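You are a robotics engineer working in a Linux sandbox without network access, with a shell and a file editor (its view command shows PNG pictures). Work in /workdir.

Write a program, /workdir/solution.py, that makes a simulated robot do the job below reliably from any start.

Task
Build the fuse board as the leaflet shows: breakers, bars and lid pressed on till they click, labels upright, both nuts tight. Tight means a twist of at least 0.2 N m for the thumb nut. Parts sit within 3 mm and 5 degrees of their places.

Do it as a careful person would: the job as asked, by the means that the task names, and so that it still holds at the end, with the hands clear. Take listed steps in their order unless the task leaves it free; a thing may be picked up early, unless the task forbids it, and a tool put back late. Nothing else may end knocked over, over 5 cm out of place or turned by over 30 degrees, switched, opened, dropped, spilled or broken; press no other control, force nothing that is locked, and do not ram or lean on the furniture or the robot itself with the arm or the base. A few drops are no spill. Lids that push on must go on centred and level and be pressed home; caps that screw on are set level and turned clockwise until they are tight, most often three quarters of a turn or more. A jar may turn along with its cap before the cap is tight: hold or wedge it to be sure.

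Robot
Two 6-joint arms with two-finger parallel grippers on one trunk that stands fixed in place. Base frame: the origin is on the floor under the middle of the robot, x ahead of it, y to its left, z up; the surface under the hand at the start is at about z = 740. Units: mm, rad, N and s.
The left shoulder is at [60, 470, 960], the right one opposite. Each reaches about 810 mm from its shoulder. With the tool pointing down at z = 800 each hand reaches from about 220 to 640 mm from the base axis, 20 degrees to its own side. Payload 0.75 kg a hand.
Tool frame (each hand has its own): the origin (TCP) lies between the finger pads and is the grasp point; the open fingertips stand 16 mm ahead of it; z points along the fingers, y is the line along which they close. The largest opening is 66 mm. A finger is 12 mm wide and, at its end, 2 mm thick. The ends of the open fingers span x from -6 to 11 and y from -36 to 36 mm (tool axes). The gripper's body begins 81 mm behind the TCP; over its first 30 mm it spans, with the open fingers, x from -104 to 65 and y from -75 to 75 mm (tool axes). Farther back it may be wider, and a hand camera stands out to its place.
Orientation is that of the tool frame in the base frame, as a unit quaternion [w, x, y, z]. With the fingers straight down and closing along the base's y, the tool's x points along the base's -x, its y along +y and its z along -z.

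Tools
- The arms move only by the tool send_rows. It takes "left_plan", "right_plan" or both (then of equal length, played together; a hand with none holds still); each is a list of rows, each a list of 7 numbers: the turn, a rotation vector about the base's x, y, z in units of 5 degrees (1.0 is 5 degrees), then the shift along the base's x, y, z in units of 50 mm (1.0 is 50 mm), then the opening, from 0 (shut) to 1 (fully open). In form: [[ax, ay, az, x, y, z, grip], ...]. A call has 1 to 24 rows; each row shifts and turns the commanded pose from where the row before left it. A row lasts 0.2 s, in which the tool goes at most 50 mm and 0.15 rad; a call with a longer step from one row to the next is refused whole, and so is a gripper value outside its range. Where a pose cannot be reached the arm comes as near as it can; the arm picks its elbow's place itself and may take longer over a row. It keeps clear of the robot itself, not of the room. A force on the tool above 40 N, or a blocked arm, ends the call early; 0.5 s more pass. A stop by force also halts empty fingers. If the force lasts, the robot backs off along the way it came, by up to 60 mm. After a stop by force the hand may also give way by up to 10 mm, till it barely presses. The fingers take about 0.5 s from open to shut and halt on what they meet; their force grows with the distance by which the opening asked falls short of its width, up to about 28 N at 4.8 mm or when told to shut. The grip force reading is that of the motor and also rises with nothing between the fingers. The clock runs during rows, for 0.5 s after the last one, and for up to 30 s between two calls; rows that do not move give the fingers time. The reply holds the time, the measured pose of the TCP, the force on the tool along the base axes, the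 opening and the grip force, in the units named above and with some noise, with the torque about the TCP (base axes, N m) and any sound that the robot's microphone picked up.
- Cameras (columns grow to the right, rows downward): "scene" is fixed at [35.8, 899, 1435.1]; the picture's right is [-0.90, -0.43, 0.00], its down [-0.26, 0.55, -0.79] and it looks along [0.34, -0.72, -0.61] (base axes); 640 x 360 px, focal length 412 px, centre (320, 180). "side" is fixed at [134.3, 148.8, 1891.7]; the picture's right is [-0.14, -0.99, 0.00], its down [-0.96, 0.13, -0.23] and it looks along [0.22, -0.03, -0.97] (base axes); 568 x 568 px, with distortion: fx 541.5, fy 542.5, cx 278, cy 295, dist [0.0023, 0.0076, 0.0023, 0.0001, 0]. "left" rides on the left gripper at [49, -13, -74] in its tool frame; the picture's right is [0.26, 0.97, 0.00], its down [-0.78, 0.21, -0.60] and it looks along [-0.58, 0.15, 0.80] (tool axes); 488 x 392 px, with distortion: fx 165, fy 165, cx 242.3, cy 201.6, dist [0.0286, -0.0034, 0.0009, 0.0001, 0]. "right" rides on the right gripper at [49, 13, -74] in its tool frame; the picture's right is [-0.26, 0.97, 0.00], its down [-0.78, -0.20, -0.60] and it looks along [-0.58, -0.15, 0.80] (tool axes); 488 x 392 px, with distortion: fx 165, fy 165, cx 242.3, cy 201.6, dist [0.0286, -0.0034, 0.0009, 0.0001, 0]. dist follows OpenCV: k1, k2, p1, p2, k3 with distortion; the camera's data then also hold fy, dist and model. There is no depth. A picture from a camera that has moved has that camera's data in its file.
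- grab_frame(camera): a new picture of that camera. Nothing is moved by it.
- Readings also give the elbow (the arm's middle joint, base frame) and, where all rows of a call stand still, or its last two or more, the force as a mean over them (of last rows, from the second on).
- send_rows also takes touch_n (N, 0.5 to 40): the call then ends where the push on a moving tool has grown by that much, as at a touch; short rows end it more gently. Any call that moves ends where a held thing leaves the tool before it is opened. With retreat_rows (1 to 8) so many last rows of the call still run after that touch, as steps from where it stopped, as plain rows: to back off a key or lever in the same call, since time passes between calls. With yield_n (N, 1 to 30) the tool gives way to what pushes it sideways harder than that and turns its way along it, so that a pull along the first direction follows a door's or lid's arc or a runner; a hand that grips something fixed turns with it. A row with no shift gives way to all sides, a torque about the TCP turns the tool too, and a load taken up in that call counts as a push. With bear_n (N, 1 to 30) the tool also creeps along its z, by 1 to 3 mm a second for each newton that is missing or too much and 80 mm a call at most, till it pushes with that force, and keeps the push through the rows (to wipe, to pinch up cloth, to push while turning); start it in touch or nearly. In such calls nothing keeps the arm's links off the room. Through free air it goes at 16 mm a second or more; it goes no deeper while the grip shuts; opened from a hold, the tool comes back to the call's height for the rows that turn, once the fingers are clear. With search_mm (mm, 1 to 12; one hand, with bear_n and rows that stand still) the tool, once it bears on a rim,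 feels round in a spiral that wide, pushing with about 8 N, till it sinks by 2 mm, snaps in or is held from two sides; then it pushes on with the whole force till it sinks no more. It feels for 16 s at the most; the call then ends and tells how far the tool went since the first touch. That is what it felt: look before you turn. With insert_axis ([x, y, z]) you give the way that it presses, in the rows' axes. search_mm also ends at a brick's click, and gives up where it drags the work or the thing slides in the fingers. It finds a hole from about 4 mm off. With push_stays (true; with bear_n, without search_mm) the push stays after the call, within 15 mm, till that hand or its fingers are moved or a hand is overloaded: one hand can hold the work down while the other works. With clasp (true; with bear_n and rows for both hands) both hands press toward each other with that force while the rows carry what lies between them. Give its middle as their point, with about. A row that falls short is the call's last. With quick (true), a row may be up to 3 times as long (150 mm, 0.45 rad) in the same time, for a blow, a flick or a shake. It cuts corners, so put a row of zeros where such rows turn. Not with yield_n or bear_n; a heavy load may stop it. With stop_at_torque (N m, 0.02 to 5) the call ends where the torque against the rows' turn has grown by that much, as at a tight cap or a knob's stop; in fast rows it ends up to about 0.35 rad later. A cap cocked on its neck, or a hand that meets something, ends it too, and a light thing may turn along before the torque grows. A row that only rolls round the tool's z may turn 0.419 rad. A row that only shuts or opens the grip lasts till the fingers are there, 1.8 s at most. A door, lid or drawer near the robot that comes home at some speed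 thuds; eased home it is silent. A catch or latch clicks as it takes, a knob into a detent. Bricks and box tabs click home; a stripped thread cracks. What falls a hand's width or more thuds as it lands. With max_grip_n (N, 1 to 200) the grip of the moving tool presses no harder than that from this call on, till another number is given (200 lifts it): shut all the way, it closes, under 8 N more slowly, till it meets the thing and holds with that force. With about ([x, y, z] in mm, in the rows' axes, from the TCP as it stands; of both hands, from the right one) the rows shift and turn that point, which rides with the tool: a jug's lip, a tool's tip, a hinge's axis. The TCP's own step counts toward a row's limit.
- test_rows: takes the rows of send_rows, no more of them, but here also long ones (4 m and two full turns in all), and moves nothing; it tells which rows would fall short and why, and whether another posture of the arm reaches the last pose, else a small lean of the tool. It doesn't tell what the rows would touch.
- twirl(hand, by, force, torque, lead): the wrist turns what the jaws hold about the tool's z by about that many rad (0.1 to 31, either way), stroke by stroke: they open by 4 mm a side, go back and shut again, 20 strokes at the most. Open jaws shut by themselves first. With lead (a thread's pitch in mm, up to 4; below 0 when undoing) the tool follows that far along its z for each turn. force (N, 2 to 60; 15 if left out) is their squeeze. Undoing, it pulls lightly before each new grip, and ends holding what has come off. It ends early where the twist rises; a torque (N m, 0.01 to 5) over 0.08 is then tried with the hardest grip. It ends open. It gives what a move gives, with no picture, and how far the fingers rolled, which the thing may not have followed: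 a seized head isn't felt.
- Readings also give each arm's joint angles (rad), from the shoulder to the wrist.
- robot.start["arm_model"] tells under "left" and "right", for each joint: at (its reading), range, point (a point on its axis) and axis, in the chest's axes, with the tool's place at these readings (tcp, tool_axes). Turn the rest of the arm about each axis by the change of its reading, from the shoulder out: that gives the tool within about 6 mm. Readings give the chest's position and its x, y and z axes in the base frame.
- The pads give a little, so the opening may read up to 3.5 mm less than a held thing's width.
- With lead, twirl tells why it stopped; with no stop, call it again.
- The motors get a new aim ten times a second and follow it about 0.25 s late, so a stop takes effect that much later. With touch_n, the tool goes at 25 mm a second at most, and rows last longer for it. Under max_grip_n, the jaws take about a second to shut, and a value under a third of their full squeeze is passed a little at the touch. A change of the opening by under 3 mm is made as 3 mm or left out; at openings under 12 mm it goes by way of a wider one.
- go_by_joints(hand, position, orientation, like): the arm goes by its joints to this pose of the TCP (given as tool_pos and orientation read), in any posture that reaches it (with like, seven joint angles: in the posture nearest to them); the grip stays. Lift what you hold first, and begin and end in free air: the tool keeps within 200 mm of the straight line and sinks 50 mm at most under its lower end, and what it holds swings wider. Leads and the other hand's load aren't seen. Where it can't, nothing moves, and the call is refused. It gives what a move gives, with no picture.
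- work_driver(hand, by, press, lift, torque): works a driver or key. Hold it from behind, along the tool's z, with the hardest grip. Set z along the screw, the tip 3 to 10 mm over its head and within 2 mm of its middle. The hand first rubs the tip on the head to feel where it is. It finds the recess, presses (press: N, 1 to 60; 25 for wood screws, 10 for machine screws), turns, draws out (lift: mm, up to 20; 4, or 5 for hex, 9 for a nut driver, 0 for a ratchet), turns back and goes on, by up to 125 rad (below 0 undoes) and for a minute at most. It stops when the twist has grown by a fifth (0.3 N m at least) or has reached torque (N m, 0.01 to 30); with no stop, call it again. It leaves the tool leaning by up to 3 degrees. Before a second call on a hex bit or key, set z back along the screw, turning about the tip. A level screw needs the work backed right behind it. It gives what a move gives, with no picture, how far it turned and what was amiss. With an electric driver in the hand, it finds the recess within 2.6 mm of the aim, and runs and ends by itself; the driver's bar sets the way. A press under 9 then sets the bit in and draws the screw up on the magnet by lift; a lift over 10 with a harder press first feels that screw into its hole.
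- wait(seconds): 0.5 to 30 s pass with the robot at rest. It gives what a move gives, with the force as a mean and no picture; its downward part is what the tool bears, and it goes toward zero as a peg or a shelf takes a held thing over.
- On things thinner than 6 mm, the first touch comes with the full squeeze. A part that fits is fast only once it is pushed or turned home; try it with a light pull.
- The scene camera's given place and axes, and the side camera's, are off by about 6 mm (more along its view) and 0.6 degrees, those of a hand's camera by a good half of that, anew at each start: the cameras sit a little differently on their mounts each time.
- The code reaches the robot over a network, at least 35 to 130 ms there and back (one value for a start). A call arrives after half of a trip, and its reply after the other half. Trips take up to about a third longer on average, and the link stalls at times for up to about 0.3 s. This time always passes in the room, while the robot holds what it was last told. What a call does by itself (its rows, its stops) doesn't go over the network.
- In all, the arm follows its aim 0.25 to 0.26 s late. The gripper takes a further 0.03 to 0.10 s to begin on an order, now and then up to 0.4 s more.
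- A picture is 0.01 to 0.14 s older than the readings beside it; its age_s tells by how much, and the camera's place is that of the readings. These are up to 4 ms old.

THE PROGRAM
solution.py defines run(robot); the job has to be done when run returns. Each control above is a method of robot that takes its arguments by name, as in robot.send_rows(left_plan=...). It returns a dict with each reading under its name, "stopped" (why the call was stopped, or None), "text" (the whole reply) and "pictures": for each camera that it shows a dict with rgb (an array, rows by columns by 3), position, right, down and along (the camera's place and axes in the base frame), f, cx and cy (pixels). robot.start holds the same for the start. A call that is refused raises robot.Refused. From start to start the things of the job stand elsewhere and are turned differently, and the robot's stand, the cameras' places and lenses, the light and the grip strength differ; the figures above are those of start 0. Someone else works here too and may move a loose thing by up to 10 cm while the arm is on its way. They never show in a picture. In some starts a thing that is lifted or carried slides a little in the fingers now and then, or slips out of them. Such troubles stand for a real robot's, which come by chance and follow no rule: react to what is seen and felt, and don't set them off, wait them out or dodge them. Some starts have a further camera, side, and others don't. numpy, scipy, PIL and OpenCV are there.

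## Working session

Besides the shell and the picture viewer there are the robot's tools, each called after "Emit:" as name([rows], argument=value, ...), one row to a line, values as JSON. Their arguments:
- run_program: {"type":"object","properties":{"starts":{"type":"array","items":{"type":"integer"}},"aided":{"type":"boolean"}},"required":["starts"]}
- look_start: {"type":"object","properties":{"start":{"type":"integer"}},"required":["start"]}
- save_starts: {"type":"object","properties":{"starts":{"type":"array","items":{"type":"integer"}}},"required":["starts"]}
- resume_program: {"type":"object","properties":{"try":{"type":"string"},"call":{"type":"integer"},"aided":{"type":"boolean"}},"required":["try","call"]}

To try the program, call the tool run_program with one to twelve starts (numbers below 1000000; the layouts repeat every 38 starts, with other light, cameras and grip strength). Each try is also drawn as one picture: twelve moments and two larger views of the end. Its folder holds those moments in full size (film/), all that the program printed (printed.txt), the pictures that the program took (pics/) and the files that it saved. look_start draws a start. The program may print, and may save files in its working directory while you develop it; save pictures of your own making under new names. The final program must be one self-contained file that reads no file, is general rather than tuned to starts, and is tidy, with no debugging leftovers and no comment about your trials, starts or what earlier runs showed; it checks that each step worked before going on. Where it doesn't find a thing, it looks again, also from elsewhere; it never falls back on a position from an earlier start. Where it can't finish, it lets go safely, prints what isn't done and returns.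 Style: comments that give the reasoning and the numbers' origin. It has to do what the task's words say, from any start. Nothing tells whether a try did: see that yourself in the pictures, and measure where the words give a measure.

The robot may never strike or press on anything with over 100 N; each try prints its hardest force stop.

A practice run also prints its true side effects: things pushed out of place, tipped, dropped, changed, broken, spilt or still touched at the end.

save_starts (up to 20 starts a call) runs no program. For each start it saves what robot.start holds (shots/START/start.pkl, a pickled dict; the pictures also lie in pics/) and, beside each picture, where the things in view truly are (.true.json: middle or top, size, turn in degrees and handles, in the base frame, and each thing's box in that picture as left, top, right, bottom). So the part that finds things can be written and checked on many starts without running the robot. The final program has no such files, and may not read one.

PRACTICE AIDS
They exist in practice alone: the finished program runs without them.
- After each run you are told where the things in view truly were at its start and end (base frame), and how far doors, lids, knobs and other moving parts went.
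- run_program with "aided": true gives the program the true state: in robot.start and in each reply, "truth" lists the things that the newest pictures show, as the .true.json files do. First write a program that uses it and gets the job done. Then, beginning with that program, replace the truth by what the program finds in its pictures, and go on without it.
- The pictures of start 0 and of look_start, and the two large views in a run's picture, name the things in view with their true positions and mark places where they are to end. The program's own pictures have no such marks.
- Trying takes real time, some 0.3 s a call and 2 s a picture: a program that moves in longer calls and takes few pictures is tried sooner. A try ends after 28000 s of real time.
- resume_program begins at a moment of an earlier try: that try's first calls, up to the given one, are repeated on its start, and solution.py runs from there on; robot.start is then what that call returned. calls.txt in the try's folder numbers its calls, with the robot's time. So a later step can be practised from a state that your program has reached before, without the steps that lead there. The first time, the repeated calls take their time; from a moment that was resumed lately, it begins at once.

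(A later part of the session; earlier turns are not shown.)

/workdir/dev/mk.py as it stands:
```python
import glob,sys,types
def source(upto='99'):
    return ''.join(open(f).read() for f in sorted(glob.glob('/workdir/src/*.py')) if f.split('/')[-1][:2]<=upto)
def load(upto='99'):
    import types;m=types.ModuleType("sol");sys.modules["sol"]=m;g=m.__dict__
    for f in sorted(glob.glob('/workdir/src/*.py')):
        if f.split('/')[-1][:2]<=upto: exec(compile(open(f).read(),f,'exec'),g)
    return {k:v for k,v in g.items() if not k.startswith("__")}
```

```bash
cd /workdir; ls; wc -l src/* dev/*.py; cat dev/h.py; cat dev/mock.py
```

```text
__pycache__
dev
lib0.py
pics
py
runs
shots
solution.py
src
src_013
start0
v
    84 src/10_base.py
   118 src/20_shape.py
   122 src/25_parts.py
   283 src/30_sight.py
   133 src/35_belief.py
   119 src/40_arm.py
   161 src/45_scene.py
   294 src/47_find.py
    61 src/48_room.py
   205 src/50_motion.py
   219 src/60_plan.py
   603 src/70_job.py
    23 dev/ba0.py
     6 dev/ed.py
    26 dev/ex0.py
   150 dev/h.py
    62 dev/k0.py
   110 dev/m0.py
     8 dev/mk.py
    71 dev/mock.py
    16 dev/ov.py
     5 dev/ovs.py
    38 dev/p1.py
    16 dev/p2.py
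    19 dev/p3.py
     9 dev/pv.py
     7 dev/q.py
    15 dev/sv.py
    18 dev/t1.py
    12 dev/t10.py
    22 dev/t11.py
     8 dev/t12.py
    43 dev/t13.py
    25 dev/t14.py
     7 dev/t15.py
    27 dev/t2.py
    10 dev/t20.py
    20 dev/t21.py
    18 dev/t22.py
    13 dev/t23.py
    12 dev/t24.py
    31 dev/t25.py
     8 dev/t26.py
    50 dev/t27.py
    11 dev/t28.py
    13 dev/t29.py
     6 dev/t3.py
    18 dev/t30.py
     6 dev/t4.py
    31 dev/t5.py
    33 dev/t6.py
    38 dev/t7.py
    15 dev/t8.py
    10 dev/t9.py
    10 dev/u1.py
    17 dev/u2.py
     8 dev/u3.py
    23 dev/u4.py
     8 dev/u5.py
    15 dev/u6.py
     6 dev/v0.py
    40 dev/vw.py
   123 dev/x0.py
    12 dev/zoom.py
  3750 total
"dev harness: logs, overlays, watchdog, saved states"
import sys,os,time,pickle,signal,traceback,builtins,json;sys.path[:0]=['/workdir/dev','/workdir']
import mk,vw,ov;globals().update(mk.load());sol=sys.modules['sol']
np.set_printoptions(precision=1,suppress=True,linewidth=220)
OUT=None;T0=time.time();R=None;J=None
def log(*a):
    global OUT
    OUT=OUT or open('out.txt','w');builtins.print('%4d'%R.n,*a,file=OUT,flush=True)
def say(*a): log('!!',*a);builtins.print(R.n,*a)
sol.print=say
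class Logged:
    def __init__(s,robot,n=0): s.r=robot;s.start=robot.start;s.Refused=robot.Refused;s.log=[];s.n=n;s.pics=0;s.wait_s=0;s.t=0
    def __getattr__(s,name):
        f=getattr(s.r,name)
        def call(**kw):
            t=time.time();r=f(**kw);s.wait_s+=time.time()-t;s.n+=1;s.t=r.get('t',s.t);s.pics+=name=='grab_frame'
            s.log.append((s.n,name,kw,{k:v for k,v in r.items() if k not in('text','pictures')},{}))
            if name=='grab_frame':
                p=dict(r['pictures'][kw['camera']]);p['rgb']=cv2.imencode('.png',p['rgb'])[1];s.log[-1][4]['pic']=p
            s.log[-1][4]['text']=[l for l in r.get('text','').split('\n') if not l.startswith(('t:','left_','right_','chest'))];extra=[l[:130] for l in r.get('text','').split('\n') if l and not l.startswith(('t:','left_','right_','chest','left joints allow','right joints allow','stops so far'))]
            if name!='grab_frame' and extra: log('   >>',extra)
            return r
        return call
def wrap(cls,name):
    def deco(f):
        old=getattr(cls,name);setattr(cls,name,lambda *a,**k:f(old,*a,**k))
    return deco
def d6(g): return '%s%s'%(g[:3],g[3:]/DEG)
def lean(T): return int(np.arccos(-T[2,2].clip(-1,1))/DEG+.5)
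def off(part,T): return np.r_[part.middle-place(T,part.shape.middle),gap(T,part.T)[3:]]
CTX={'seat':None};SPOT=[]
@wrap(Arm,'send')
def _(old,s,aims,*a,**k):
    q0,a0=s.tool.q.copy(),s.aim.copy()
    try: old(s,aims,*a,**k)
    finally:
        if R.log: R.log[-1][4].update(arm=s.name,q0=q0,a0=a0,aims=aims,q=s.tool.q.copy(),way=s.way.copy(),bias=s.bias.copy(),held=s.hand.held and s.hand.held.kind,step=s.in_step)
@wrap(Arm,'follow')
def _(old,s,path,*a,**k):
    old(s,path,*a,**k);R.log[-1][4].update(wanted=path[-1],by=sys._getframe(2).f_code.co_name)
def where(s):
    p=s.hand.held
    return ' part '+d6(off(p,CTX['seat'].T)) if p and CTX['seat'] else ''
@wrap(Arm,'line')
def _(old,s,*stops,**k):
    old(s,*stops,**k);log('    line err',-gap(s.tool.T,stops[-1])[:3],where(s))
@wrap(Arm,'press')
def _(old,s,T,force,**k):
    old(s,T,force,**k)
    if force: log('    press',force,'F',s.reply[s.name+'_contact_force'],'z %.1f'%s.tool.T[2,3],where(s))
@wrap(Arm,'twist')
def _(old,s,poses,speed,torque):
    r=old(s,poses,speed,torque);log('    twist',r,speed,'%.2f'%J.in_hand.turns,'F',s.reply[s.name+'_contact_force'],'%d deg'%(5*len(poses)-5),'lean',lean(poses[0]),'err',-gap(s.tool.T,poses[-1])[:3],'M',np.array(s.reply[s.name+'_wrist_torque'])*10,s.hand.opening);return r
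@wrap(Arm,'look')
def _(old,s):
    p=J.in_hand;T=p.T if p and p.local is not None else None;H=s.tool.T;e=old(s);txt=''
    if T is not None:
        a=e.agreement(p);txt='%s %d/%d moved %s'%(p.kind,a[1],a[0],d6(off(p,T)))
    log('   look',s.name[0],'fixed %.2f'%s.scene.share(e),'hand',gap(H,s.tool.T)[:3],txt,where(s))
    os.makedirs('ov',exist_ok=True);cv2.imwrite('ov/%04d.jpg'%R.n,ov.overlay(e.view,e,2)[...,::-1],[1,88]);return e
@wrap(Job,'pick')
def _(old,s,leg):
    log(' pick',leg.part.kind,leg.hand,'cost %.0f'%leg.cost,'at',leg.part.middle,'tilt',180-lean(leg.start),'w %.0f'%leg.width,'pad',place(leg.grasp,PADS),'lean',lean(leg.start@leg.grasp),'>',lean(leg.goal@leg.grasp),'to',leg.goal[:3,3],leg.last)
    r=old(s,leg);log('    holds',r[0].hand.opening,r[0].reply[r[0].name+'_grasp_force']);return r
@wrap(Job,'insert')
def _(old,s,arm,seat,room):
    CTX['seat']=seat
    try: old(s,arm,seat,room);log('  inserted',s.clicked)
    finally: CTX['seat']=None
@wrap(Job,'check_hold')
def _(old,s,arm):
    p=arm.hand.held;f=Belief.recall;k=[];g=Belief.seek;L=[]
    def recall(*a): k.append('r');L.append(p.local);return f(*a)
    def seek(*a,**kw): k.append('s');return g(*a,**kw)
    Belief.recall,Belief.seek=recall,seek
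    L0=p.local;os.makedirs('hold',exist_ok=True);pickle.dump((s.scene,arm.name),open('hold/%d.pkl'%(R.n+1),'wb'))
    try: v=old(s,arm)
    finally: Belief.recall,Belief.seek=f,g
    d=lambda A,B:d6(gap(A@pose(p=place(inv(L0),PADS)),B@pose(p=place(inv(L0),PADS))))
    log('    hold',d(L0,p.local),'WIDE'+where(arm) if k and k[-1]=='s' else 'refused '+d(L0,L[-1]) if k else '','shade %.2f'%groove_shade(v,p) if p.kind=='grommet' else '');return v
for name in('put','thumb','screw','recover','make_room','seek'):
    def f(old,s,*a,name=name,**k): log(' ',name);return old(s,*a,**k)
    wrap(Job,name)(f)
@wrap(Job,'lies_in')
def _(old,s,arm,part,seat):
    r=old(s,arm,part,seat);log('  lies_in',r,d6(off(part,seat.T)));return r
@wrap(Search,'take')
def _(old,s,part,T,least):
    f=Belief.fit;keep=[]
    def fit(b,*a,**k): keep.append(f(b,*a,**k));return keep[-1]
    Belief.fit=fit
    try: r=old(s,part,T,least)
    finally: Belief.fit=f
    if len(s.evidence)<5:
        L,part.local=part.local,part.local if r else T;a=sum(e.agreement(part) for e in keep[-1]);j=s.judge(part)
        log('    take',part.kind,r,part.middle,'%d/%d'%(a[1],a[0]),'gain %d/%d'%(j[0],j[1]),d6(off(part,T)));part.local=L
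    return r
@wrap(Scene,'register')
def _(old,s,view,sought):
    B,H=s.base.T,s.housing.T;r=old(s,view,sought)
    if s.surveyed: log('    register',len(sought),s.mat in sought,'%.2f'%r,d6(gap(B,s.base.T)),d6(gap(H,s.housing.T)))
    return r
@wrap(Arm,'sync')
def _(old,s):
    T=s.tool.T;old(s);log('    sync',s.name[0],gap(T,s.tool.T)[:3])
@wrap(Job,'survey')
def _(old,s):
    old(s);log('base',s.scene.base.T[:3,3],' | '.join('%s %s t%d'%(p.kind,p.middle.round().astype(int).tolist(),180-lean(p.T)) if p.local is not None else p.kind+' LOST' for p in s.scene.parts))
    pickle.dump([(p.kind,p.local) for p in s.scene.parts]+[('base',s.scene.base.local)],open('found.pkl','wb'))
    lost=[p.kind for p in s.scene.parts if p.local is None]
    if lost: say('lost after survey',lost)
def state(s):
    keep=s.robot,s.sky;s.robot=s.sky=None
    for a in s.arms.values(): a.robot=None
    try: os.makedirs('st',exist_ok=True);pickle.dump(s,open('st/%d.pkl'%R.n,'wb'))
    finally:
        s.robot,s.sky=keep
        for a in s.arms.values(): a.robot=s.robot
ONLY=set();START=int(os.getcwd().split('start')[-1]) if 'start' in os.getcwd() else -1;STOP=[None];TRY=[0];MOST=[99]
class Skip(Exception): pass
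@wrap(Job,'advance')
def _(old,s,*a):
    TRY[0]+=1
    if TRY[0]>MOST[0]: raise Skip()
    return old(s,*a)
@wrap(Job,'mount')
def _(old,s,kind,seat):
    if any(p.seat is not None and np.allclose(p.seat.local[:3,3],seat.local[:3,3]) and p.kind==kind for p in s.scene.parts): return True
    if ONLY and kind not in ONLY: return True
    if kind==STOP[0]: return False
    state(s);log('==',kind,'t %.0f wall %.0f wait %.0f pics %d'%(R.t,time.time()-T0,R.wait_s,R.pics));TRY[0]=0
    try: return old(s,kind,seat)
    except Skip:
        say('SKIPPED',kind);s.recover();p=s.in_hand
        if p and p.local is not None and misfit(p,seat)[0]<6: p.local,p.parent,p.seat=seat.local,s.housing,seat
        return True
def alarm(*a): raise KeyboardInterrupt('watchdog')
def main(robot,limit=3300,resume=None,body=None):
    global R,J
    R=Logged(robot);signal.signal(signal.SIGALRM,alarm);signal.alarm(limit)
    try:
        if resume:
            R.n=int(os.path.basename(resume)[:-4]);J=pickle.load(open(resume,'rb'));J.robot=R;J.survey=lambda:None
            for a in J.arms.values(): a.robot=R
            J.sky=Room(J.scene.hazards+[Thing('clutter',np.eye(4))]);Job.survey=lambda s:None;del J.survey
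        else: J=Job(R)
        (body or Job.build)(J)
    except BaseException: say(traceback.format_exc()[-900:])
    finally:
        signal.alarm(0);pickle.dump(R.log,open('log.pkl','wb'));say('end t %.0f wall %.0f wait %.0f pics %d'%(R.t,time.time()-T0,R.wait_s,R.pics))
"kinematic mock: python mock.py layout [faults]"
import sys,os;sys.path.insert(0,'/workdir/dev')
from h import *
import h,lib0
class Mock:
    class Refused(Exception): pass
    def __init__(s,n,faults):
        s.S=Scene(lib0.load(n));F=pickle.load(open(f'/workdir/dev/found{n}.pkl','rb'));s.S.base.local=F[-1][1];s.faults=faults;s.rng=np.random.default_rng(n)
        for p,(k,T) in zip(s.S.parts,F): p.local,p.parent=T,s.S.bench;p.home=False;p.turn=0
        st=lib0.load(n);s.cam=st['pictures'];s.t=0;s.arm={};s.drawn={k:hd.mount.local for k,hd in s.S.hands.items()}
        for k,hd in s.S.hands.items():
            a=s.arm[k]=Arm(type('r',(),{'start':st}),s.S,k);a.tool.offset=s.rng.normal(0,.015,6)
        s.start={**s.reply(),'pictures':{k:s.pic(k) for k in s.arm}}
    def reply(s,text='',stopped=None):
        r=dict(t=s.t,text=text,stopped=stopped)
        for k,a in s.arm.items(): T=a.tool.chain(a.tool.q)[0];r.update({k+'_tool_pos':T[:3,3],k+'_orientation':np.roll(Rotation.from_matrix(T[:3,:3]).as_quat(),1),k+'_joint angles':np.insert(a.tool.q,2,0),k+'_opening':a.hand.opening,k+'_contact_force':[0,0,0],k+'_wrist_torque':[0,0,0],k+'_grasp_force':0})
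        return r
    def pic(s,k):
        hd=s.arm[k].hand;p=dict(s.cam[k]);C=hd.tool.chain(hd.tool.q)[0]@s.drawn[k]
        p.update(position=C[:3,3],right=C[:3,0],down=C[:3,1],along=C[:3,2]);v=View(p,hd.mount,np.ones(3),hd.fingers())
        p['rgb']=(cv2.GaussianBlur(v.render(s.S.things,1)[3].astype(np.float32),(0,0),.6)+s.rng.normal(0,1,(392,488,3))).clip(0,255).astype(np.uint8);return p
    def grab_frame(s,camera): return {**s.reply(),'pictures':{camera:s.pic(camera)}}
    def go_by_joints(s,hand,position,orientation,like):
        a=s.arm[hand];a.aim=np.delete(like,2);s.step(a);return s.reply()
    def seat_of(s,p):
        for k,T in SEATS:
            if k==p.kind and norm((p.middle-place(T,p.shape.middle))[:2])<(8 if k=='nut' else 3): return T
    def step(s,a):
        c=a.aim-a.sag(a.tool.q);before=a.tool.T;a.tool.q=np.clip(a.tool.q,c-FRICTION,c+FRICTION);p=a.hand.held;pen=0
        if p is None and a.hand.opening<3:
            for o in s.S.loose:
                if s.seat_of(o) is not None and norm((o.middle-place(a.tool.T,FINGERTIP))[:2])<12: p=o;pen=place(o.T,(0,0,NOSE_TOP if o.kind in MODULES else 2*o.shape.middle[2]))[2]-place(a.tool.T,FINGERTIP)[2]
        elif p:
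            T=s.seat_of(p);low=place(p.T,p.shape.hull)[:,2].min()
            floor=-8 if T is None else T[2,3]+(max(7-p.turn/6.28,0) if p.kind=='nut' else 3*(FITS[p.kind].clicks and not p.home))
            pen=floor-low
            if T is None and low<0 and place(before@p.local,p.shape.hull)[:,2].min()>-1: pen=-low
            if T is not None and p.kind=='nut' and pen>-1: p.turn-=gap(before,a.tool.T)[5]
            if p.turn>7*6.28: p.turn=7*6.28;s.stop='the torque grew'
        if pen>0:
            T=shifted(a.tool.T,Z*pen)
            if getattr(s,'touch',0) or pen>3:
                T=pose(T[:3,:3],np.r_[place(before,PADS)[:2]-(T[:3,:3]@PADS)[:2],T[2,3]]) if p.kind=='nut' else before
            a.tool.q=a.tool.joints(T)
            if pen>12 and FITS[p.kind].clicks and not p.home and s.seat_of(p) is not None: p.home=True;s.text='heard: snap';a.tool.q=a.tool.joints(shifted(a.tool.T,-Z*3))
        s.touch=pen>0
    def drop(s,a,wild=False):
        p=a.hand.held;T=s.seat_of(p);p.local,p.parent,a.hand.held=p.T,s.S.bench,None
        if wild: p.local=pose(rot(s.rng.normal(size=3)),(-170,s.rng.uniform(-300,300),20));T=None
        if T is None or p.T[2,3]>T[2,3]+12: p.local=Relief(s.S.fixed).settle(p.shape,RESTS[p.kind]+MISHAPS[p.kind]+SET_DOWN.get(p.kind,[])+(ON_BACK+ON_SIDE if p.kind in('grommet','nut','sleeve') else []),p.T[None])[0]
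        else: p.local=pose(rot(Z*gap(np.eye(4),p.T)[5]),np.r_[T[:2,3],p.T[2,3] if p.kind=='nut' else T[2,3]])
    def send_rows(s,left_plan=None,right_plan=None,**k):
        a=s.arm['left' if left_plan else 'right'];s.text,s.stop='',None;rows=np.array(left_plan or right_plan)
        assert len(rows)<25 and norm(rows[:,3:6],axis=1).max()<=1 and norm(rows[:,:3],axis=1).max()*5*DEG<=.15 and 0<=rows[:,6].min()<=rows[:,6].max()<=1
        for r in rows:
            a.aim=a.tool.solve(nudged(a.tool.chain(a.aim)[0],np.r_[r[3:6]*50,r[:3]*5*DEG]));s.step(a);s.t+=.2;want=r[6]*66
            if a.hand.held and want>a.hand.opening: s.drop(a)
            if not a.hand.held and want<a.hand.opening:
                for p in s.S.loose:
                    ys=np.arange(-a.hand.opening/2,a.hand.opening/2,.2);hit=ys[p.shape.outside(place(inv(p.T)@a.tool.T,PADS+np.outer(ys,Y)+X))<1.2]
                    if len(hit) and np.ptp(hit)>want+2.4: a.hand.held,a.hand.opening=p,np.ptp(hit)-2.4;p.local,p.parent=shifted(inv(a.tool.T)@p.T,-Y*(hit[0]+hit[-1])/2),a.tool
            if not a.hand.held: a.hand.opening=want
            if s.faults and a.hand.held and norm(r[3:6])>.5 and s.rng.random()<.012*s.faults: s.drop(a,True);s.stop='the held thing left the tool'
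            if s.faults and not a.hand.held and norm(r[3:6])>.5 and s.rng.random()<.006*s.faults and h.J.in_hand and h.J.in_hand.local is not None:
                p=min(s.S.loose,key=lambda p:norm(p.middle-h.J.in_hand.middle));T=shifted(p.T,np.r_[s.rng.normal(0,30,2),0])
                if Room([t for t in s.S.things if t is not p]).headroom(place(T,p.shape.skin)*(1,1,0),0,5)==0: p.local=T;log('MOCK moved',p.kind,p.middle)
            if s.stop: a.aim=a.tool.q.copy();break
        return s.reply(s.text,s.stop)
if __name__=='__main__':
    n=int(sys.argv[1]);d=f'/tmp/mock{n}';os.system(f'rm -rf {d}');os.makedirs(d);os.chdir(d)
    main(Mock(n,float(sys.argv[2]) if len(sys.argv)>2 else 0),int(sys.argv[3]) if len(sys.argv)>3 else 550)
```

```bash
cd /workdir; cat src/70_job*
```

```text
# ---------------------------------------------------------------- the job

# By kind, in mm over the seat: where it is lined up; for each rim on its way, where it can catch on it and below
# which it is past it; and where the fingers must have room to let it go. Then whether it clicks.
Fit = collections.namedtuple('Fit', 'over rims loose clicks')
FITS = {'grommet': Fit(45, [(23, 16)], 2, False), 'comb': Fit(42, [(8.3, 6)], 6, True),
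        'sleeve': Fit(75, [(53, 49)], 2, False), 'cover': Fit(45, [(13, 6.5)], 2, False),
        'nut': Fit(35, [(10.6, 9.6)], 7, False), 'lid': Fit(36, [(5.1, 8)], 2, True),
        **{kind: Fit(34, [(8.8, 6.5)], 3, True) for kind in ('neutral', 'earth')},
        **{kind: Fit(85, [(33.3, 28), (7.4, 7.4)], 2, True) for kind in MODULES}}
# A module passes its first rim this far aside, clear of its neighbour and of the comb's trough.
MODULE_ASIDE = np.array([2, -3, 0])
# Breakers click at about 20 N, the bars and the comb at 25 N; the robot stops by itself at 40 N.
PUSHES = 12, 20, 27, 33, 39
# Shut on nothing, the jaws read less than this; the thinnest hold is 7 mm.
EMPTY = 3
# A free nut takes up to 0.1 N m and the pads slip on a tight one at about 0.4. The hand stops a moment after it
# feels this twist, so it always tightens till they slip. That is about 6.5 turns from where the thread begins.
TWIST, NUT_TURNS, PITCH = 0.22, 6.5, 1.2
# The places on the mat at which the first pictures are aimed, then those for a further search.
SURVEY = ([('right', x, y) for x, y in ((0, -400), (-200, -400), (-200, -180), (-40, -200))]
          + [('left', x, y) for x, y in ((-70, 60), (-200, 70), (-200, 330), (0, 330))])
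BEAT = np.array([(x, y, 0) for x in (-220, -70, 80) for y in (-400, -250, -90, 70, 230, 390)], float)


def way_out(T):
    """As near to straight up as the open fingers can go without brushing what is between them."""
    return unit(Z - T[:3, 1] * T[2, 1])


def groove_shade(view, grommet):
    """How bright the middle of a grommet's top is beside its flanges: 1.05 or more, but 0.85 in the groove that
    only its underside has."""
    strips = np.array([[(x, y, 22.4) for y in range(-8, 9)] for x in (-4.2, 0, 4.2)])
    left, middle, right = view.read(view.project(place(grommet.T, strips))).mean(2)
    return np.median(2 * (middle + 0.5) / (left + right + 1))


def misfit(part, seat):
    """How far a part is from its seat: across and upward in mm, and in degrees."""
    shift = part.middle - place(seat.T, part.shape.middle)
    return norm(shift[:2]), shift[2], norm(gap(nearest_alike(part.kind, part.T, seat.T), seat.T)[3:]) / DEG


class Job:
    def __init__(self, robot):
        self.robot, self.scene = robot, Scene(robot.start)
        self.belief, self.housing = self.scene.belief, self.scene.housing
        self.arms = {name: Arm(robot, self.scene, name) for name in self.scene.hands}
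        self.parked, self.in_hand, self.sky, self.chances = set(), None, None, 0

    @property
    def clicked(self):
        """Whether a click was heard since this step began."""
        return any(arm.clicks for arm in self.arms.values())

    # ------------------------------------------------------------ moving about

    def park(self, arm):
        if arm.name not in self.parked:
            arm.travel(self.scene.base.T @ pose(DOWN, (300, -450 * arm.tool.side, 1030)), self.sky, OPEN)
            self.parked.add(arm.name)

    def use(self, name):
        """An arm to work with, once the other is out of its way."""
        self.park(self.arms['left' if name == 'right' else 'right'])
        self.parked.discard(name)
        return self.arms[name]

    # ------------------------------------------------------------ looking

    def view_from(self, point, sight, charge, name=None):
        """Takes a hand, the named one if it can, to where a point lies at sight in its frame. Returns its arm."""
        planner = Planner(self.scene)
        wanted = [other == name if name else other not in self.parked for other in planner.names]
        name, T = planner.pointing(point, sight, OPEN, charge - np.c_[wanted] * (20 if name else 2))
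        arm = self.use(name)
        arm.travel(T, self.sky, OPEN)
        return arm

    def view_of(self, point, heading, name=None):
        """A view from 180 mm above, with the camera facing about that way."""
        return self.view_from(point, Z * 180, 3 * ATTITUDES[:, :2, 0] @ (np.cos(heading), np.sin(heading)), name)

    def view_aslant(self, point, name):
        """A close view between the open fingers, about 50 degrees off the vertical."""
        sight = np.array([-35, 0, 55])
        return self.view_from(point, sight, 25 * np.abs(ATTITUDES[:, 2] @ unit(sight) + 0.65), name)

    def survey(self):
        scene, shots, evidence = self.scene, [], []
        for name, arm in self.arms.items():
            scene.see(arm.hand, self.robot.start['pictures'][name])
            arm.sync()
        self.sky = Room(scene.hazards + [Thing('clutter', np.eye(4))])
        for name, x, y in SURVEY:
            arm = self.view_of(np.array([x, y, 0]), 0, name)
            picture = self.robot.grab_frame(camera=arm.name)['pictures'][arm.name]
            scene.see(arm.hand, picture)
            shots.append((arm.hand, arm.tool.q, picture))
        # The first pictures are fitted once more with all that the later ones taught about the arms.
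        for hand, q, picture in shots:
            hand.tool.q = q
            view = scene.see(hand, picture).view
            view.freeze()
            evidence.append(Evidence(view))
        for arm in self.arms.values():
            arm.note(arm.reply)
        scene.surveyed = True
        Search(scene, evidence).find(scene.parts)
        self.seek(scene.parts, np.array([80, -330, 0]), 3, evidence)

    def seek(self, parts, near, views, evidence=()):
        """Looks for lost parts from ever new places, beginning near a point."""
        evidence, near = list(evidence), near * (1, 1, 0)
        places = [near, near] + 2 * list(BEAT[np.argsort(norm(BEAT - near, axis=1))])
        for k, point in enumerate(places[:views]):
            if all(part.local is not None for part in parts):
                return
            try:
                view = self.view_of(point, 2.4 * k + dice.normal(0, 0.3)).look().view
            except Trouble:
                continue
            view.freeze()
            evidence.append(Evidence(view))
            if len(evidence) > 1:
                Search(self.scene, evidence[-4:], fallen=True).find(parts)

    def search(self, view, unknown):
        """A search in one view for some parts, with all other things in their places."""
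        search = Search(self.scene, [Evidence(view)], fallen=True)
        search.explain([thing for thing in self.scene.things if thing not in unknown])
        return search

    def look(self, arm):
        """Takes a picture. Parts that are lost, or have gone from their places, are sought in it."""
        edges = arm.look()
        doubtful = [part for part in self.scene.loose if part is not self.in_hand
                    and edges.agreement(part)[1] < 0.25 * edges.agreement(part)[0] - 5]
        if doubtful or self.scene.lost:
            search = self.search(edges.view, doubtful)
            for part in doubtful:
                if search.judge(part)[0] < -CLEAR_GAIN:
                    part.lose()
            search.find(self.scene.lost, (0.55,))
        return edges

    def confirm(self, part, edges, *guesses):
        """Seeks a part in a picture: where it is thought to be, then at some other poses, then all over."""
        search, T, before = self.search(edges.view, [part]), part.T, self.belief.memory()
        share, (gain, area, _, _) = edge_share(part, edges.agreement(part)), search.judge(part)
        plausible = gain > 0 and (search.likeliest(part) == T).all()
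        if plausible and share > 0.5:
            return
        # With its paint there but few of its edges, it stays where it is unless it fits clearly better elsewhere.
        least = share + 0.08 if plausible and gain > 0.25 * area and share > 0.25 else 0
        part.lose()
        if not any(search.judge(Thing(part.kind, guess))[0] > 0 and search.take(part, guess, max(least, 0.45))
                   for guess in (T, *guesses)):
            search.find([part], sorted({max(bar, least) for bar in BARS}, reverse=True))
        if least and part.local is None:
            self.belief.recall(before)

    def check_hold(self, arm):
        """Looks how the part now lies in the fingers. That it has slid far is believed only if it fits clearly better."""
        part, belief = arm.hand.held, self.belief
        if arm.hand.opening < EMPTY:
            raise Trouble(f'the {part.kind} is no longer in the hand')
        belief.loosen(part, spreads((0.7, 0.2, 0.7), (0.6, 1.2, 0.6)), PADS)
        edges = self.look(arm)
        (shown, matched), before = edges.agreement(part), belief.memory()
        if matched < 0.6 * shown:
            belief.loosen(part, spreads((5, 1.5, 5), (3, 9, 3)), PADS)
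            belief.seek(edges.view, self.scene.things, [part], 0.8)
            shown, again = belief.fit([edges.view], self.scene.things, [part])[0].agreement(part)
            if again < max(1.5 * matched + 5, 0.45 * shown):
                belief.recall(before)
        return edges.view

    def touched(self, arm):
        """A push bends the arm in ways that its readings don't tell. The mat can slide, and the housing on it."""
        self.belief.loosen(arm.tool, np.repeat([0, 0.003], 6))
        self.belief.loosen(self.scene.base, spreads((0.4, 0.4, 0), (0, 0, 0.04)))
        self.belief.loosen(self.housing, spreads((0.3, 0.3, 0), (0, 0, 0.1)))

    # ------------------------------------------------------------ picking and placing

    def pick(self, leg):
        arm, part = self.use(leg.hand), leg.part
        part.local = leg.start
        T = part.T @ leg.grasp
        arm.travel(arm.above(T, Planner(self.scene, part).room, HOVER, way_out(T)), self.sky, OPEN)
        self.belief.loosen(part, spreads((2, 2, 0), (0, 0, 3)))
        self.confirm(part, self.look(arm))
        if part.local is not None:
            part.local = nearest_alike(part.kind, part.T, leg.start)
        if part.local is None or (np.abs(gap(T, part.T @ leg.grasp)) > spreads(10, 12)).any():
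            raise Trouble(f'the {part.kind} is not where it was')
        T, room = part.T @ leg.grasp, Planner(self.scene, part).room
        leeway = room.leeway(T[None], np.array([min(leg.width + PLAY, OPEN)]))[0]
        # The spare room is shared between the fingers' insides and outsides.
        opening = min(leg.width + PLAY + (0, 2, 4, 7, 10)[leeway], OPEN)
        height = (arm.tool.T - T)[:3, 3] @ way_out(T)
        arm.line(shifted(T, way_out(T) * 0.75 * height), speed=10, grip=opening / OPEN)
        arm.line(T, speed=10)
        if norm(gap(arm.tool.T, T)[:3]) > 2:
            arm.line(T, speed=10)
        blocked = norm(gap(arm.tool.T, T)[:3]) > 4.5
        if not blocked:
            arm.jaws(0)
        # The pads give by up to 3.5 mm.
        if blocked or not -5 < arm.hand.opening - leg.width < 3:
            arm.jaws(opening)
            arm.line(arm.above(arm.tool.T, room, HOVER, way_out(T)))
            raise Trouble(f'the fingers missed the {part.kind}')
        # The jaws bring the part to their middle and square to the pads; along them it stays as it lay.
        planned, axis = leg.grasp @ pose(p=PADS), leg.grasp[:3, 1]
        shift, turn = gap(planned, inv(part.T) @ arm.tool.T @ pose(p=PADS)).reshape(2, 3)
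        part.local = pose(p=PADS) @ inv(nudged(planned, np.r_[shift - axis * (axis @ shift), axis * (axis @ turn)]))
        part.parent, arm.hand.held = arm.tool, part
        self.belief.admit(part, spreads((0.8, 0.4, 0.8), (0.6, 1, 0.6)), PADS)
        return arm, room

    def release(self, arm, room, spare):
        part = arm.hand.held
        with contextlib.suppress(Stop):
            arm.press(arm.tool.T, 0, rows=2, rest=0)
        part.local, part.parent, arm.hand.held = part.T, self.scene.bench, None
        self.belief.admit(part, spreads(1.5, 3))
        arm.jaws(arm.hand.opening + spare)
        arm.line(arm.above(arm.tool.T, room, HOVER, way_out(arm.tool.T)), speed=16)

    def put(self, arm, spot, room):
        part = arm.hand.held
        arm.travel(arm.above(spot @ inv(part.local), room, 25), self.sky)
        self.check_hold(arm)
        if Planner(self.scene, part).room.headroom(place(spot, part.shape.skin), 0, 0) < -3:
            raise Trouble(f'the place for the {part.kind} is taken')
        arm.line(*shifted(spot, np.outer((15, -1.5), Z)) @ inv(part.local), speed=9, touch=True)
        if part.middle[2] - place(spot, part.shape.middle)[2] > 5:
            raise Trouble(f'something is under the {part.kind}')
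        self.release(arm, room, PLAY + 4)
        part.local = room.settle(part.shape, SET_DOWN.get(part.kind, UPRIGHT), part.T[None])[0]
        self.belief.admit(part, RESTING)

    def recover(self):
        """Frees the hands: a part that has fallen counts as lost, one that is still held is put down.
        If it has turned in the fingers, they may have room only when it is let go a little above the mat."""
        for h, arm in enumerate(self.arms.values()):
            for height in (0, 0, 4, 8, 12):
                part = arm.hand.held
                if part is None or self.clicked:
                    break
                with contextlib.suppress(Trouble):
                    arm.jaws(0)
                    if arm.hand.opening < EMPTY:
                        part.lose()
                        arm.hand.held = None
                        break
                    planner, so_far = Planner(self.scene, part), np.where(np.arange(2) == h, 0, np.inf)[:, None]
                    grasp, width = inv(part.local)[None], np.array([arm.hand.opening])
                    self.put(arm, planner.any_spot(grasp, width, so_far, part.middle, height)[2], planner.room)
            self.let_go(arm)

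    def let_go(self, arm):
        """Lowers a part that could not be put down properly onto whatever is under it, and opens the hand."""
        part = arm.hand.held
        if part:
            room = Planner(self.scene, part).room
            height = room.headroom(place(part.T, part.shape.skin), 0, 0)
            with contextlib.suppress(Trouble):
                arm.line(shifted(arm.tool.T, -Z * max(height, 0)), speed=9, touch=True)
            with contextlib.suppress(Trouble):
                self.release(arm, room, PLAY + 2)

    def make_room(self, part, seat):
        """Moves a loose part that keeps the fingers from this one or from its seat, or else just the nearest."""
        T = part.T
        self.belief.loosen(part, spreads(2, 3))
        self.confirm(part, self.look(self.view_of(part.middle, dice.uniform(0, 7))))
        if part.local is None or norm(gap(T, nearest_alike(part.kind, part.T, T)) / spreads(4, 8)) > 1:
< truncated lines 284-311 >
...has slid past it or the arm can do no more."""
        self.touched(arm)
        for force in forces:
            height = (arm.tool.T - T)[2, 3]
            if self.clicked or height < -4 or arm.load > 33 or arm.aim[1] >= SHOULDER_END:
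                break
            arm.press(shifted(T, Z * height), force)

    def insert(self, arm, seat, room):
        """Brings the held part into its seat, rim by rim, and lets it go."""
        part = arm.hand.held
        fit, module = FITS[part.kind], part.kind in MODULES

        def off():
            return (part.T - seat.T)[:3, 3]

        def at(height, shift=0):
            # To turn the wrist for an error that moves no corner by 0.6 mm would do more harm than good.
            near = norm(gap(part.T, seat.T)[3:]) * part.shape.radius < 0.6
            return pose((part if near else seat).T[:3, :3], seat.T[:3, 3] + Z * height + shift) @ inv(part.local)

        def check():
            view = self.check_hold(arm)
            T, body = at(fit.loose), RADII > 10
            if not arm.reaches(T) or room.headroom(place(T, balls_at(arm.hand.opening)[body]), RADII[body] - 3, 0) < 0:
                raise Trouble(f'the {part.kind} has turned in the fingers')
            return view

        def line_up():
            """Comes over the seat, as high as the arm reaches. Returns where the way down begins."""
            aside = MODULE_ASIDE * module
            height = next((h for h in range(fit.over, int(fit.rims[0][0]) + 18, -4) if arm.reaches(at(h, 1.5 * aside))),
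                          fit.rims[0][0] + 18)
            arm.travel(at(height, 1.5 * aside), self.sky)
            view = check()
            # Should the light mislead, the grommet is turned back, since it has to look darker each time.
            if part.kind == 'grommet' and groove_shade(view, part) < 0.95 - 0.13 * part.upsets:
                part.local, part.upsets = part.local @ overturned('grommet'), part.upsets + 1
                raise Trouble('the grommet is upside down')
            return at(height - 8, aside)

        def dip(start, entry, shift):
            arm.line(start, at(entry + 10, shift), speed=12)
            check()
            arm.line(at(entry + 5, shift), speed=4)
            if norm((off() - shift)[:2]) > 1.1:
                arm.line(at(entry + 3, shift), speed=4)
            arm.line(at(entry + 1, shift), at(max(entry - 10, 2 if module else -1), shift), speed=4, touch=True)

        def sink():
            """The rest of the way from below the last rim. Tells whether the part may be let go."""
            if off()[2] > 9 and not module:
                arm.line(at(off()[2] - 4), at(-1), speed=6, touch=True)
            if module and not -1.5 < off()[1] < 2.5:
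                return False
            # The comb is held off its middle, so it is pressed in later, as is what overloaded the arm before.
            if fit.clicks and part.kind != 'comb' and off()[2] < 10 and not overloaded:
                self.push(arm, at(0))
            elif off()[2] > 2:
                arm.press(shifted(at(0), Z * off()[2]), 5)
            # A module that goes down without a click has slid out of its slot along the rail.
            if module and not self.clicked and off()[2] < 1.5 and abs(off()[1]) > 1.2:
                return False
            if part.shape.radius > 25 and not self.clicked:
                # With one end caught, a long part turns in the fingers, which then go down as if it were in.
                self.touched(arm)
                check()
            return off()[2] < max(fit.loose + 1.5, 6.5 * module, 5) and norm(gap(part.T, seat.T)[3:5]) * part.shape.radius < 2.5

        # The arm is too soft to slide a part about on a rim, so one that catches is lifted and tried again.
        rims, aim, misses, overloaded = [], np.zeros(3), 0, False
        while not self.clicked:
            if misses > 13:
                raise Trouble(f'the {part.kind} does not go into its seat')
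            try:
                if rims:
                    start = shifted(arm.tool.T, Z * max(rims[0][0] + 8 - off()[2], 1))
                else:
                    rims, start = list(fit.rims), line_up()
                (entry, inside), shift = rims[0], aim + MODULE_ASIDE * (len(rims) > 1)
                dip(start, entry, shift)
                # Heights are known only to a millimetre or two, so the bound gives a little with every miss.
                if off()[2] < inside + 0.2 * misses:
                    if len(rims) > 1:
                        rims, aim = rims[1:], np.zeros(3)
                        continue
                    if sink():
                        break
                # A caught part slides a little. The next try starts half that way back, and further out on a spiral.
                spiral = spin(2, 2.4 * misses) @ X * 0.45 * np.sqrt(misses + 1)
                aim, misses = spiral + np.clip(shift - off(), -3, 3) * (0.5, 0.5, 0), misses + 1
            except Stop:
                rims, misses, overloaded = [], misses + 5, True
            self.touched(arm)
        self.release(arm, room, PLAY + 1)

    def thumb(self, part):
        """Presses a part that lies in its seat with the shut fingertips. Returns the arm that did it."""
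        top = (4, 0, NOSE_TOP) if part.kind in MODULES else (0, 0, 2 * part.shape.middle[2])
        planner = Planner(self.scene)
        name, T = planner.pointing(place(part.T, top) + Z * 5, FINGERTIP, 0, 0, rise=30, pushing=2)
        arm, grasp = self.use(name), inv(part.T) @ shifted(T, -Z * 5)
        arm.travel(arm.above(T, planner.room, 20), self.sky, 0)
        self.look(arm)
        with contextlib.suppress(Stop):
            arm.line(shifted(part.T @ grasp, Z * 12), part.T @ grasp, speed=7, touch=True)
            self.push(arm, shifted(part.T @ grasp, -Z * 5), PUSHES if FITS[part.kind].clicks else PUSHES[:1])
            arm.press(arm.tool.T, 0, rows=2, rest=0)
        arm.line(arm.above(arm.tool.T, planner.room, HOVER), speed=16)
        self.belief.loosen(part, spreads((0.5, 0.5, 3), 2))
        return arm

    def lies_in(self, arm, part, seat):
        """Looks whether a part that was let go is over its seat and below the rim."""
        self.confirm(part, self.look(arm), shifted(seat.T, Z * FITS[part.kind].loose))
        if part.local is None:
            raise Trouble(f'the {part.kind} is not to be seen at its seat')
        if misfit(part, seat)[1] > (9.5 if part.kind == 'nut' else 1):
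            # A picture from above tells little of heights.
            self.belief.loosen(part, spreads((0, 0, 1.5), 0))
            self.look(self.view_aslant(part.middle, arm.name))
        across, up, turn = misfit(part, seat)
        return across < 4.5 and turn < 14 and up < FITS[part.kind].rims[-1][1] + 1.5

    def bout(self, arm, nut, stroke):
        """Turns a nut by about two turns, stroke by stroke. Returns how far the last stroke got if the twist ended it."""
        begun, reached = nut.turns, 0
        while nut.turns < begun + 1.9:
            poses = stroke()
            if reached:
                arm.jaws(NUT_OPENING)
                arm.follow(arm.tool.joints(poses[reached::-1]), 44, rest=0)
            arm.jaws(0)
            if abs(arm.hand.opening - 25) > 3:
                raise Trouble('the fingers missed the nut')
            # A stroke that may meet the stop is slow, and short enough for one call: each call feels the twist anew.
            quick = nut.turns < NUT_TURNS - 1.6 and np.ptp(poses[:, :3, 2], axis=0).max() < 0.05
            poses = poses if quick else poses[:34]
            through = arm.twist(poses, 44 if quick else 24, TWIST + 0.1 * (nut.turns < NUT_TURNS - 1.6))
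            reached = norm(arm.tool.joints(poses) - arm.tool.q, axis=1).argmin()
            turned = reached * 5 / 360
            nut.local, nut.turns = shifted(nut.local, -Z * PITCH * turned * (nut.turns < NUT_TURNS)), nut.turns + turned
            if not through or not reached:
                return turned
        return None

    def screw(self, nut, seat):
        """Turns a nut down on its stud, with a look before each bout. Tells whether it is tight."""
        planner, stops = Planner(self.scene, nut), 0
        name, poses = planner.strokes(seat.T)
        arm, poses = self.use(name), inv(seat.T) @ poses

        def stroke():
            return shifted(seat.T @ poses, Z * np.clip(misfit(nut, seat)[1], 0, 8))

        # It is tight when the twist has stopped the hand twice, the second time at once.
        while stops < 2 and nut.turns < NUT_TURNS + 3:
            arm.travel(arm.above(stroke()[0], planner.room, 25), self.sky, NUT_OPENING)
            self.touched(arm)
            self.belief.loosen(nut, spreads((0.3, 0.3, 0.7), 0))
            if self.search(self.look(arm).view, [nut]).judge(nut)[0] < -CLEAR_GAIN and nut.turns < 4:
                nut.local, nut.parent, nut.turns = None, self.scene.bench, None
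                raise Trouble('the nut has fallen off its stud')
            arm.line(shifted(stroke()[0], Z * 15), stroke()[0], speed=12)
            try:
                turned = self.bout(arm, nut, stroke)
            finally:
                arm.jaws(NUT_OPENING)
                arm.line(shifted(arm.tool.T, Z * 28), speed=14)
            stops = 0 if turned is None else 1 if turned > 0.12 else stops + 1
        if stops > 1 and nut.turns > NUT_TURNS - 0.7:
            return True
        # The count and the twist disagree. A nut that is down although it still turns has slipped in the pads.
        self.belief.loosen(nut, spreads((0, 0, 4), 0))
        self.look(self.view_aslant(nut.middle, name))
        up = misfit(nut, seat)[1]
        if up > 6 and not stops:
            # It has not caught the thread.
            nut.local, nut.parent, nut.turns = nut.T, self.scene.bench, None
            self.belief.admit(nut, spreads(2, 3))
        elif up > 1.5:
            nut.turns = NUT_TURNS - up / PITCH
        return up <= 1.5

    def finish(self, arm, part, seat):
        """Checks a part that was let go at its seat, and does what is left to do. Tells whether it is home."""
        for presses in range(3):
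            if self.clicked or not self.lies_in(arm, part, seat):
                return self.clicked
            across, up, turn = misfit(part, seat)
            if part.kind == 'nut':
                # From now on it is only turned: to pull at it would lift the housing.
                part.local, part.parent, part.turns = shifted(seat.local, Z * 7.5), self.housing, 0
                self.belief.admit(part, spreads((0.3, 0.3, 1), 0.5))
                return self.screw(part, seat)
            down = up < (1.8 if part.kind == 'grommet' else 2.5) and turn < min(5, 3 / part.shape.radius / DEG)
            if down and not FITS[part.kind].clicks:
                return True
            # What a press has not helped is taken out again. The cover is open where the thumb would press.
            if presses == (2 if FITS[part.kind].clicks and not down else 1) or part.kind in ('cover', 'sleeve'):
                break
            arm = self.thumb(part)
        if part.kind == 'grommet' and 1.8 < up < 5:
            # Its groove is 3 mm deep, so it stands on its head.
            part.local = part.T @ overturned('grommet')
        return False

    # ------------------------------------------------------------ the steps

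    def plan(self, parts, seat):
        fit = FITS[parts[0].kind]
        for skews in SKEWS:
            leg = min((Planner(self.scene, part).first_leg(shifted(seat.T, Z * fit.loose), fit.over, fit.clicks, skews)
                       for part in parts), key=lambda leg: leg.cost)
            if np.isfinite(leg.cost):
                break
        return leg

    def candidates(self, kind):
        """The part that was begun with, or else all of its kind that aren't built in; sought if none is known."""
        parts = [self.in_hand] if self.in_hand else [p for p in self.scene.parts if p.kind == kind and p.seat is None]
        if all(part.local is None for part in parts):
            self.seek(parts[:1], np.zeros(3) if parts[0].last is None else parts[0].last, 2 + 2 * len(BEAT))
        return [part for part in parts if part.local is not None]

    def advance(self, parts, seat):
        """Takes one of some like parts one leg further. Tells whether it is then home."""
        if parts[0].turns is not None:
            return self.screw(parts[0], seat)
        if self.chances and misfit(parts[0], seat)[0] < 10:
            # It was left at its seat when something went wrong, and may only need a press.
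            chances, self.chances = self.chances, self.chances - 1
            home = self.finish(self.view_of(parts[0].middle, chances * 2), parts[0], seat)
            self.chances = 0
            return home
        leg = self.plan(parts, seat)
        if not np.isfinite(leg.cost):
            self.make_room(leg.part, seat)
            return False
        part = self.in_hand = leg.part
        # Unless this leg works, another grasp is liked better next time.
        part.failed.append((leg.hand, leg.grasp))
        arm, room = self.pick(leg)
        if not leg.last:
            self.put(arm, leg.goal, room)
            part.failed.pop()
            return False
        seat = Frame(nearest_alike(part.kind, seat.local, inv(self.housing.T) @ leg.goal), self.housing)
        self.chances = 2
        self.insert(arm, seat, room)
        home, self.chances = self.finish(arm, part, seat), 0
        return home

    def mount(self, kind, seat):
        """One step of the leaflet. Tells whether it is done."""
        self.in_hand, self.chances = None, 0
        for arm in self.arms.values():
            arm.clicks = 0
        for _ in range(16):
            parts = self.candidates(kind)
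            if not parts:
                print(f'No {kind} is to be seen.')
                break
            try:
                home = self.advance(parts, seat)
            except Trouble as trouble:
                print(f'{kind}: {trouble}')
                self.recover()
                home = self.clicked
            if home:
                part = self.in_hand
                part.local, part.parent, part.seat = seat.local, self.housing, seat
                self.belief.admit(part, spreads((0.5, 1, 0.5), 0.5))
                return True
        return False

    def build(self):
        left = list(SEATS)
        try:
            self.survey()
            while left and self.mount(left[0][0], Frame(left[0][1], self.housing)):
                left.pop(0)
        except Trouble as trouble:
            print(trouble)
        for arm in self.arms.values():
            self.let_go(arm)
            with contextlib.suppress(Trouble):
                self.park(arm)
        print('Not done: ' + ', '.join(kind for kind, _ in left) if left else 'The fuse board is built.')


def run(robot):
    Job(robot).build()
```

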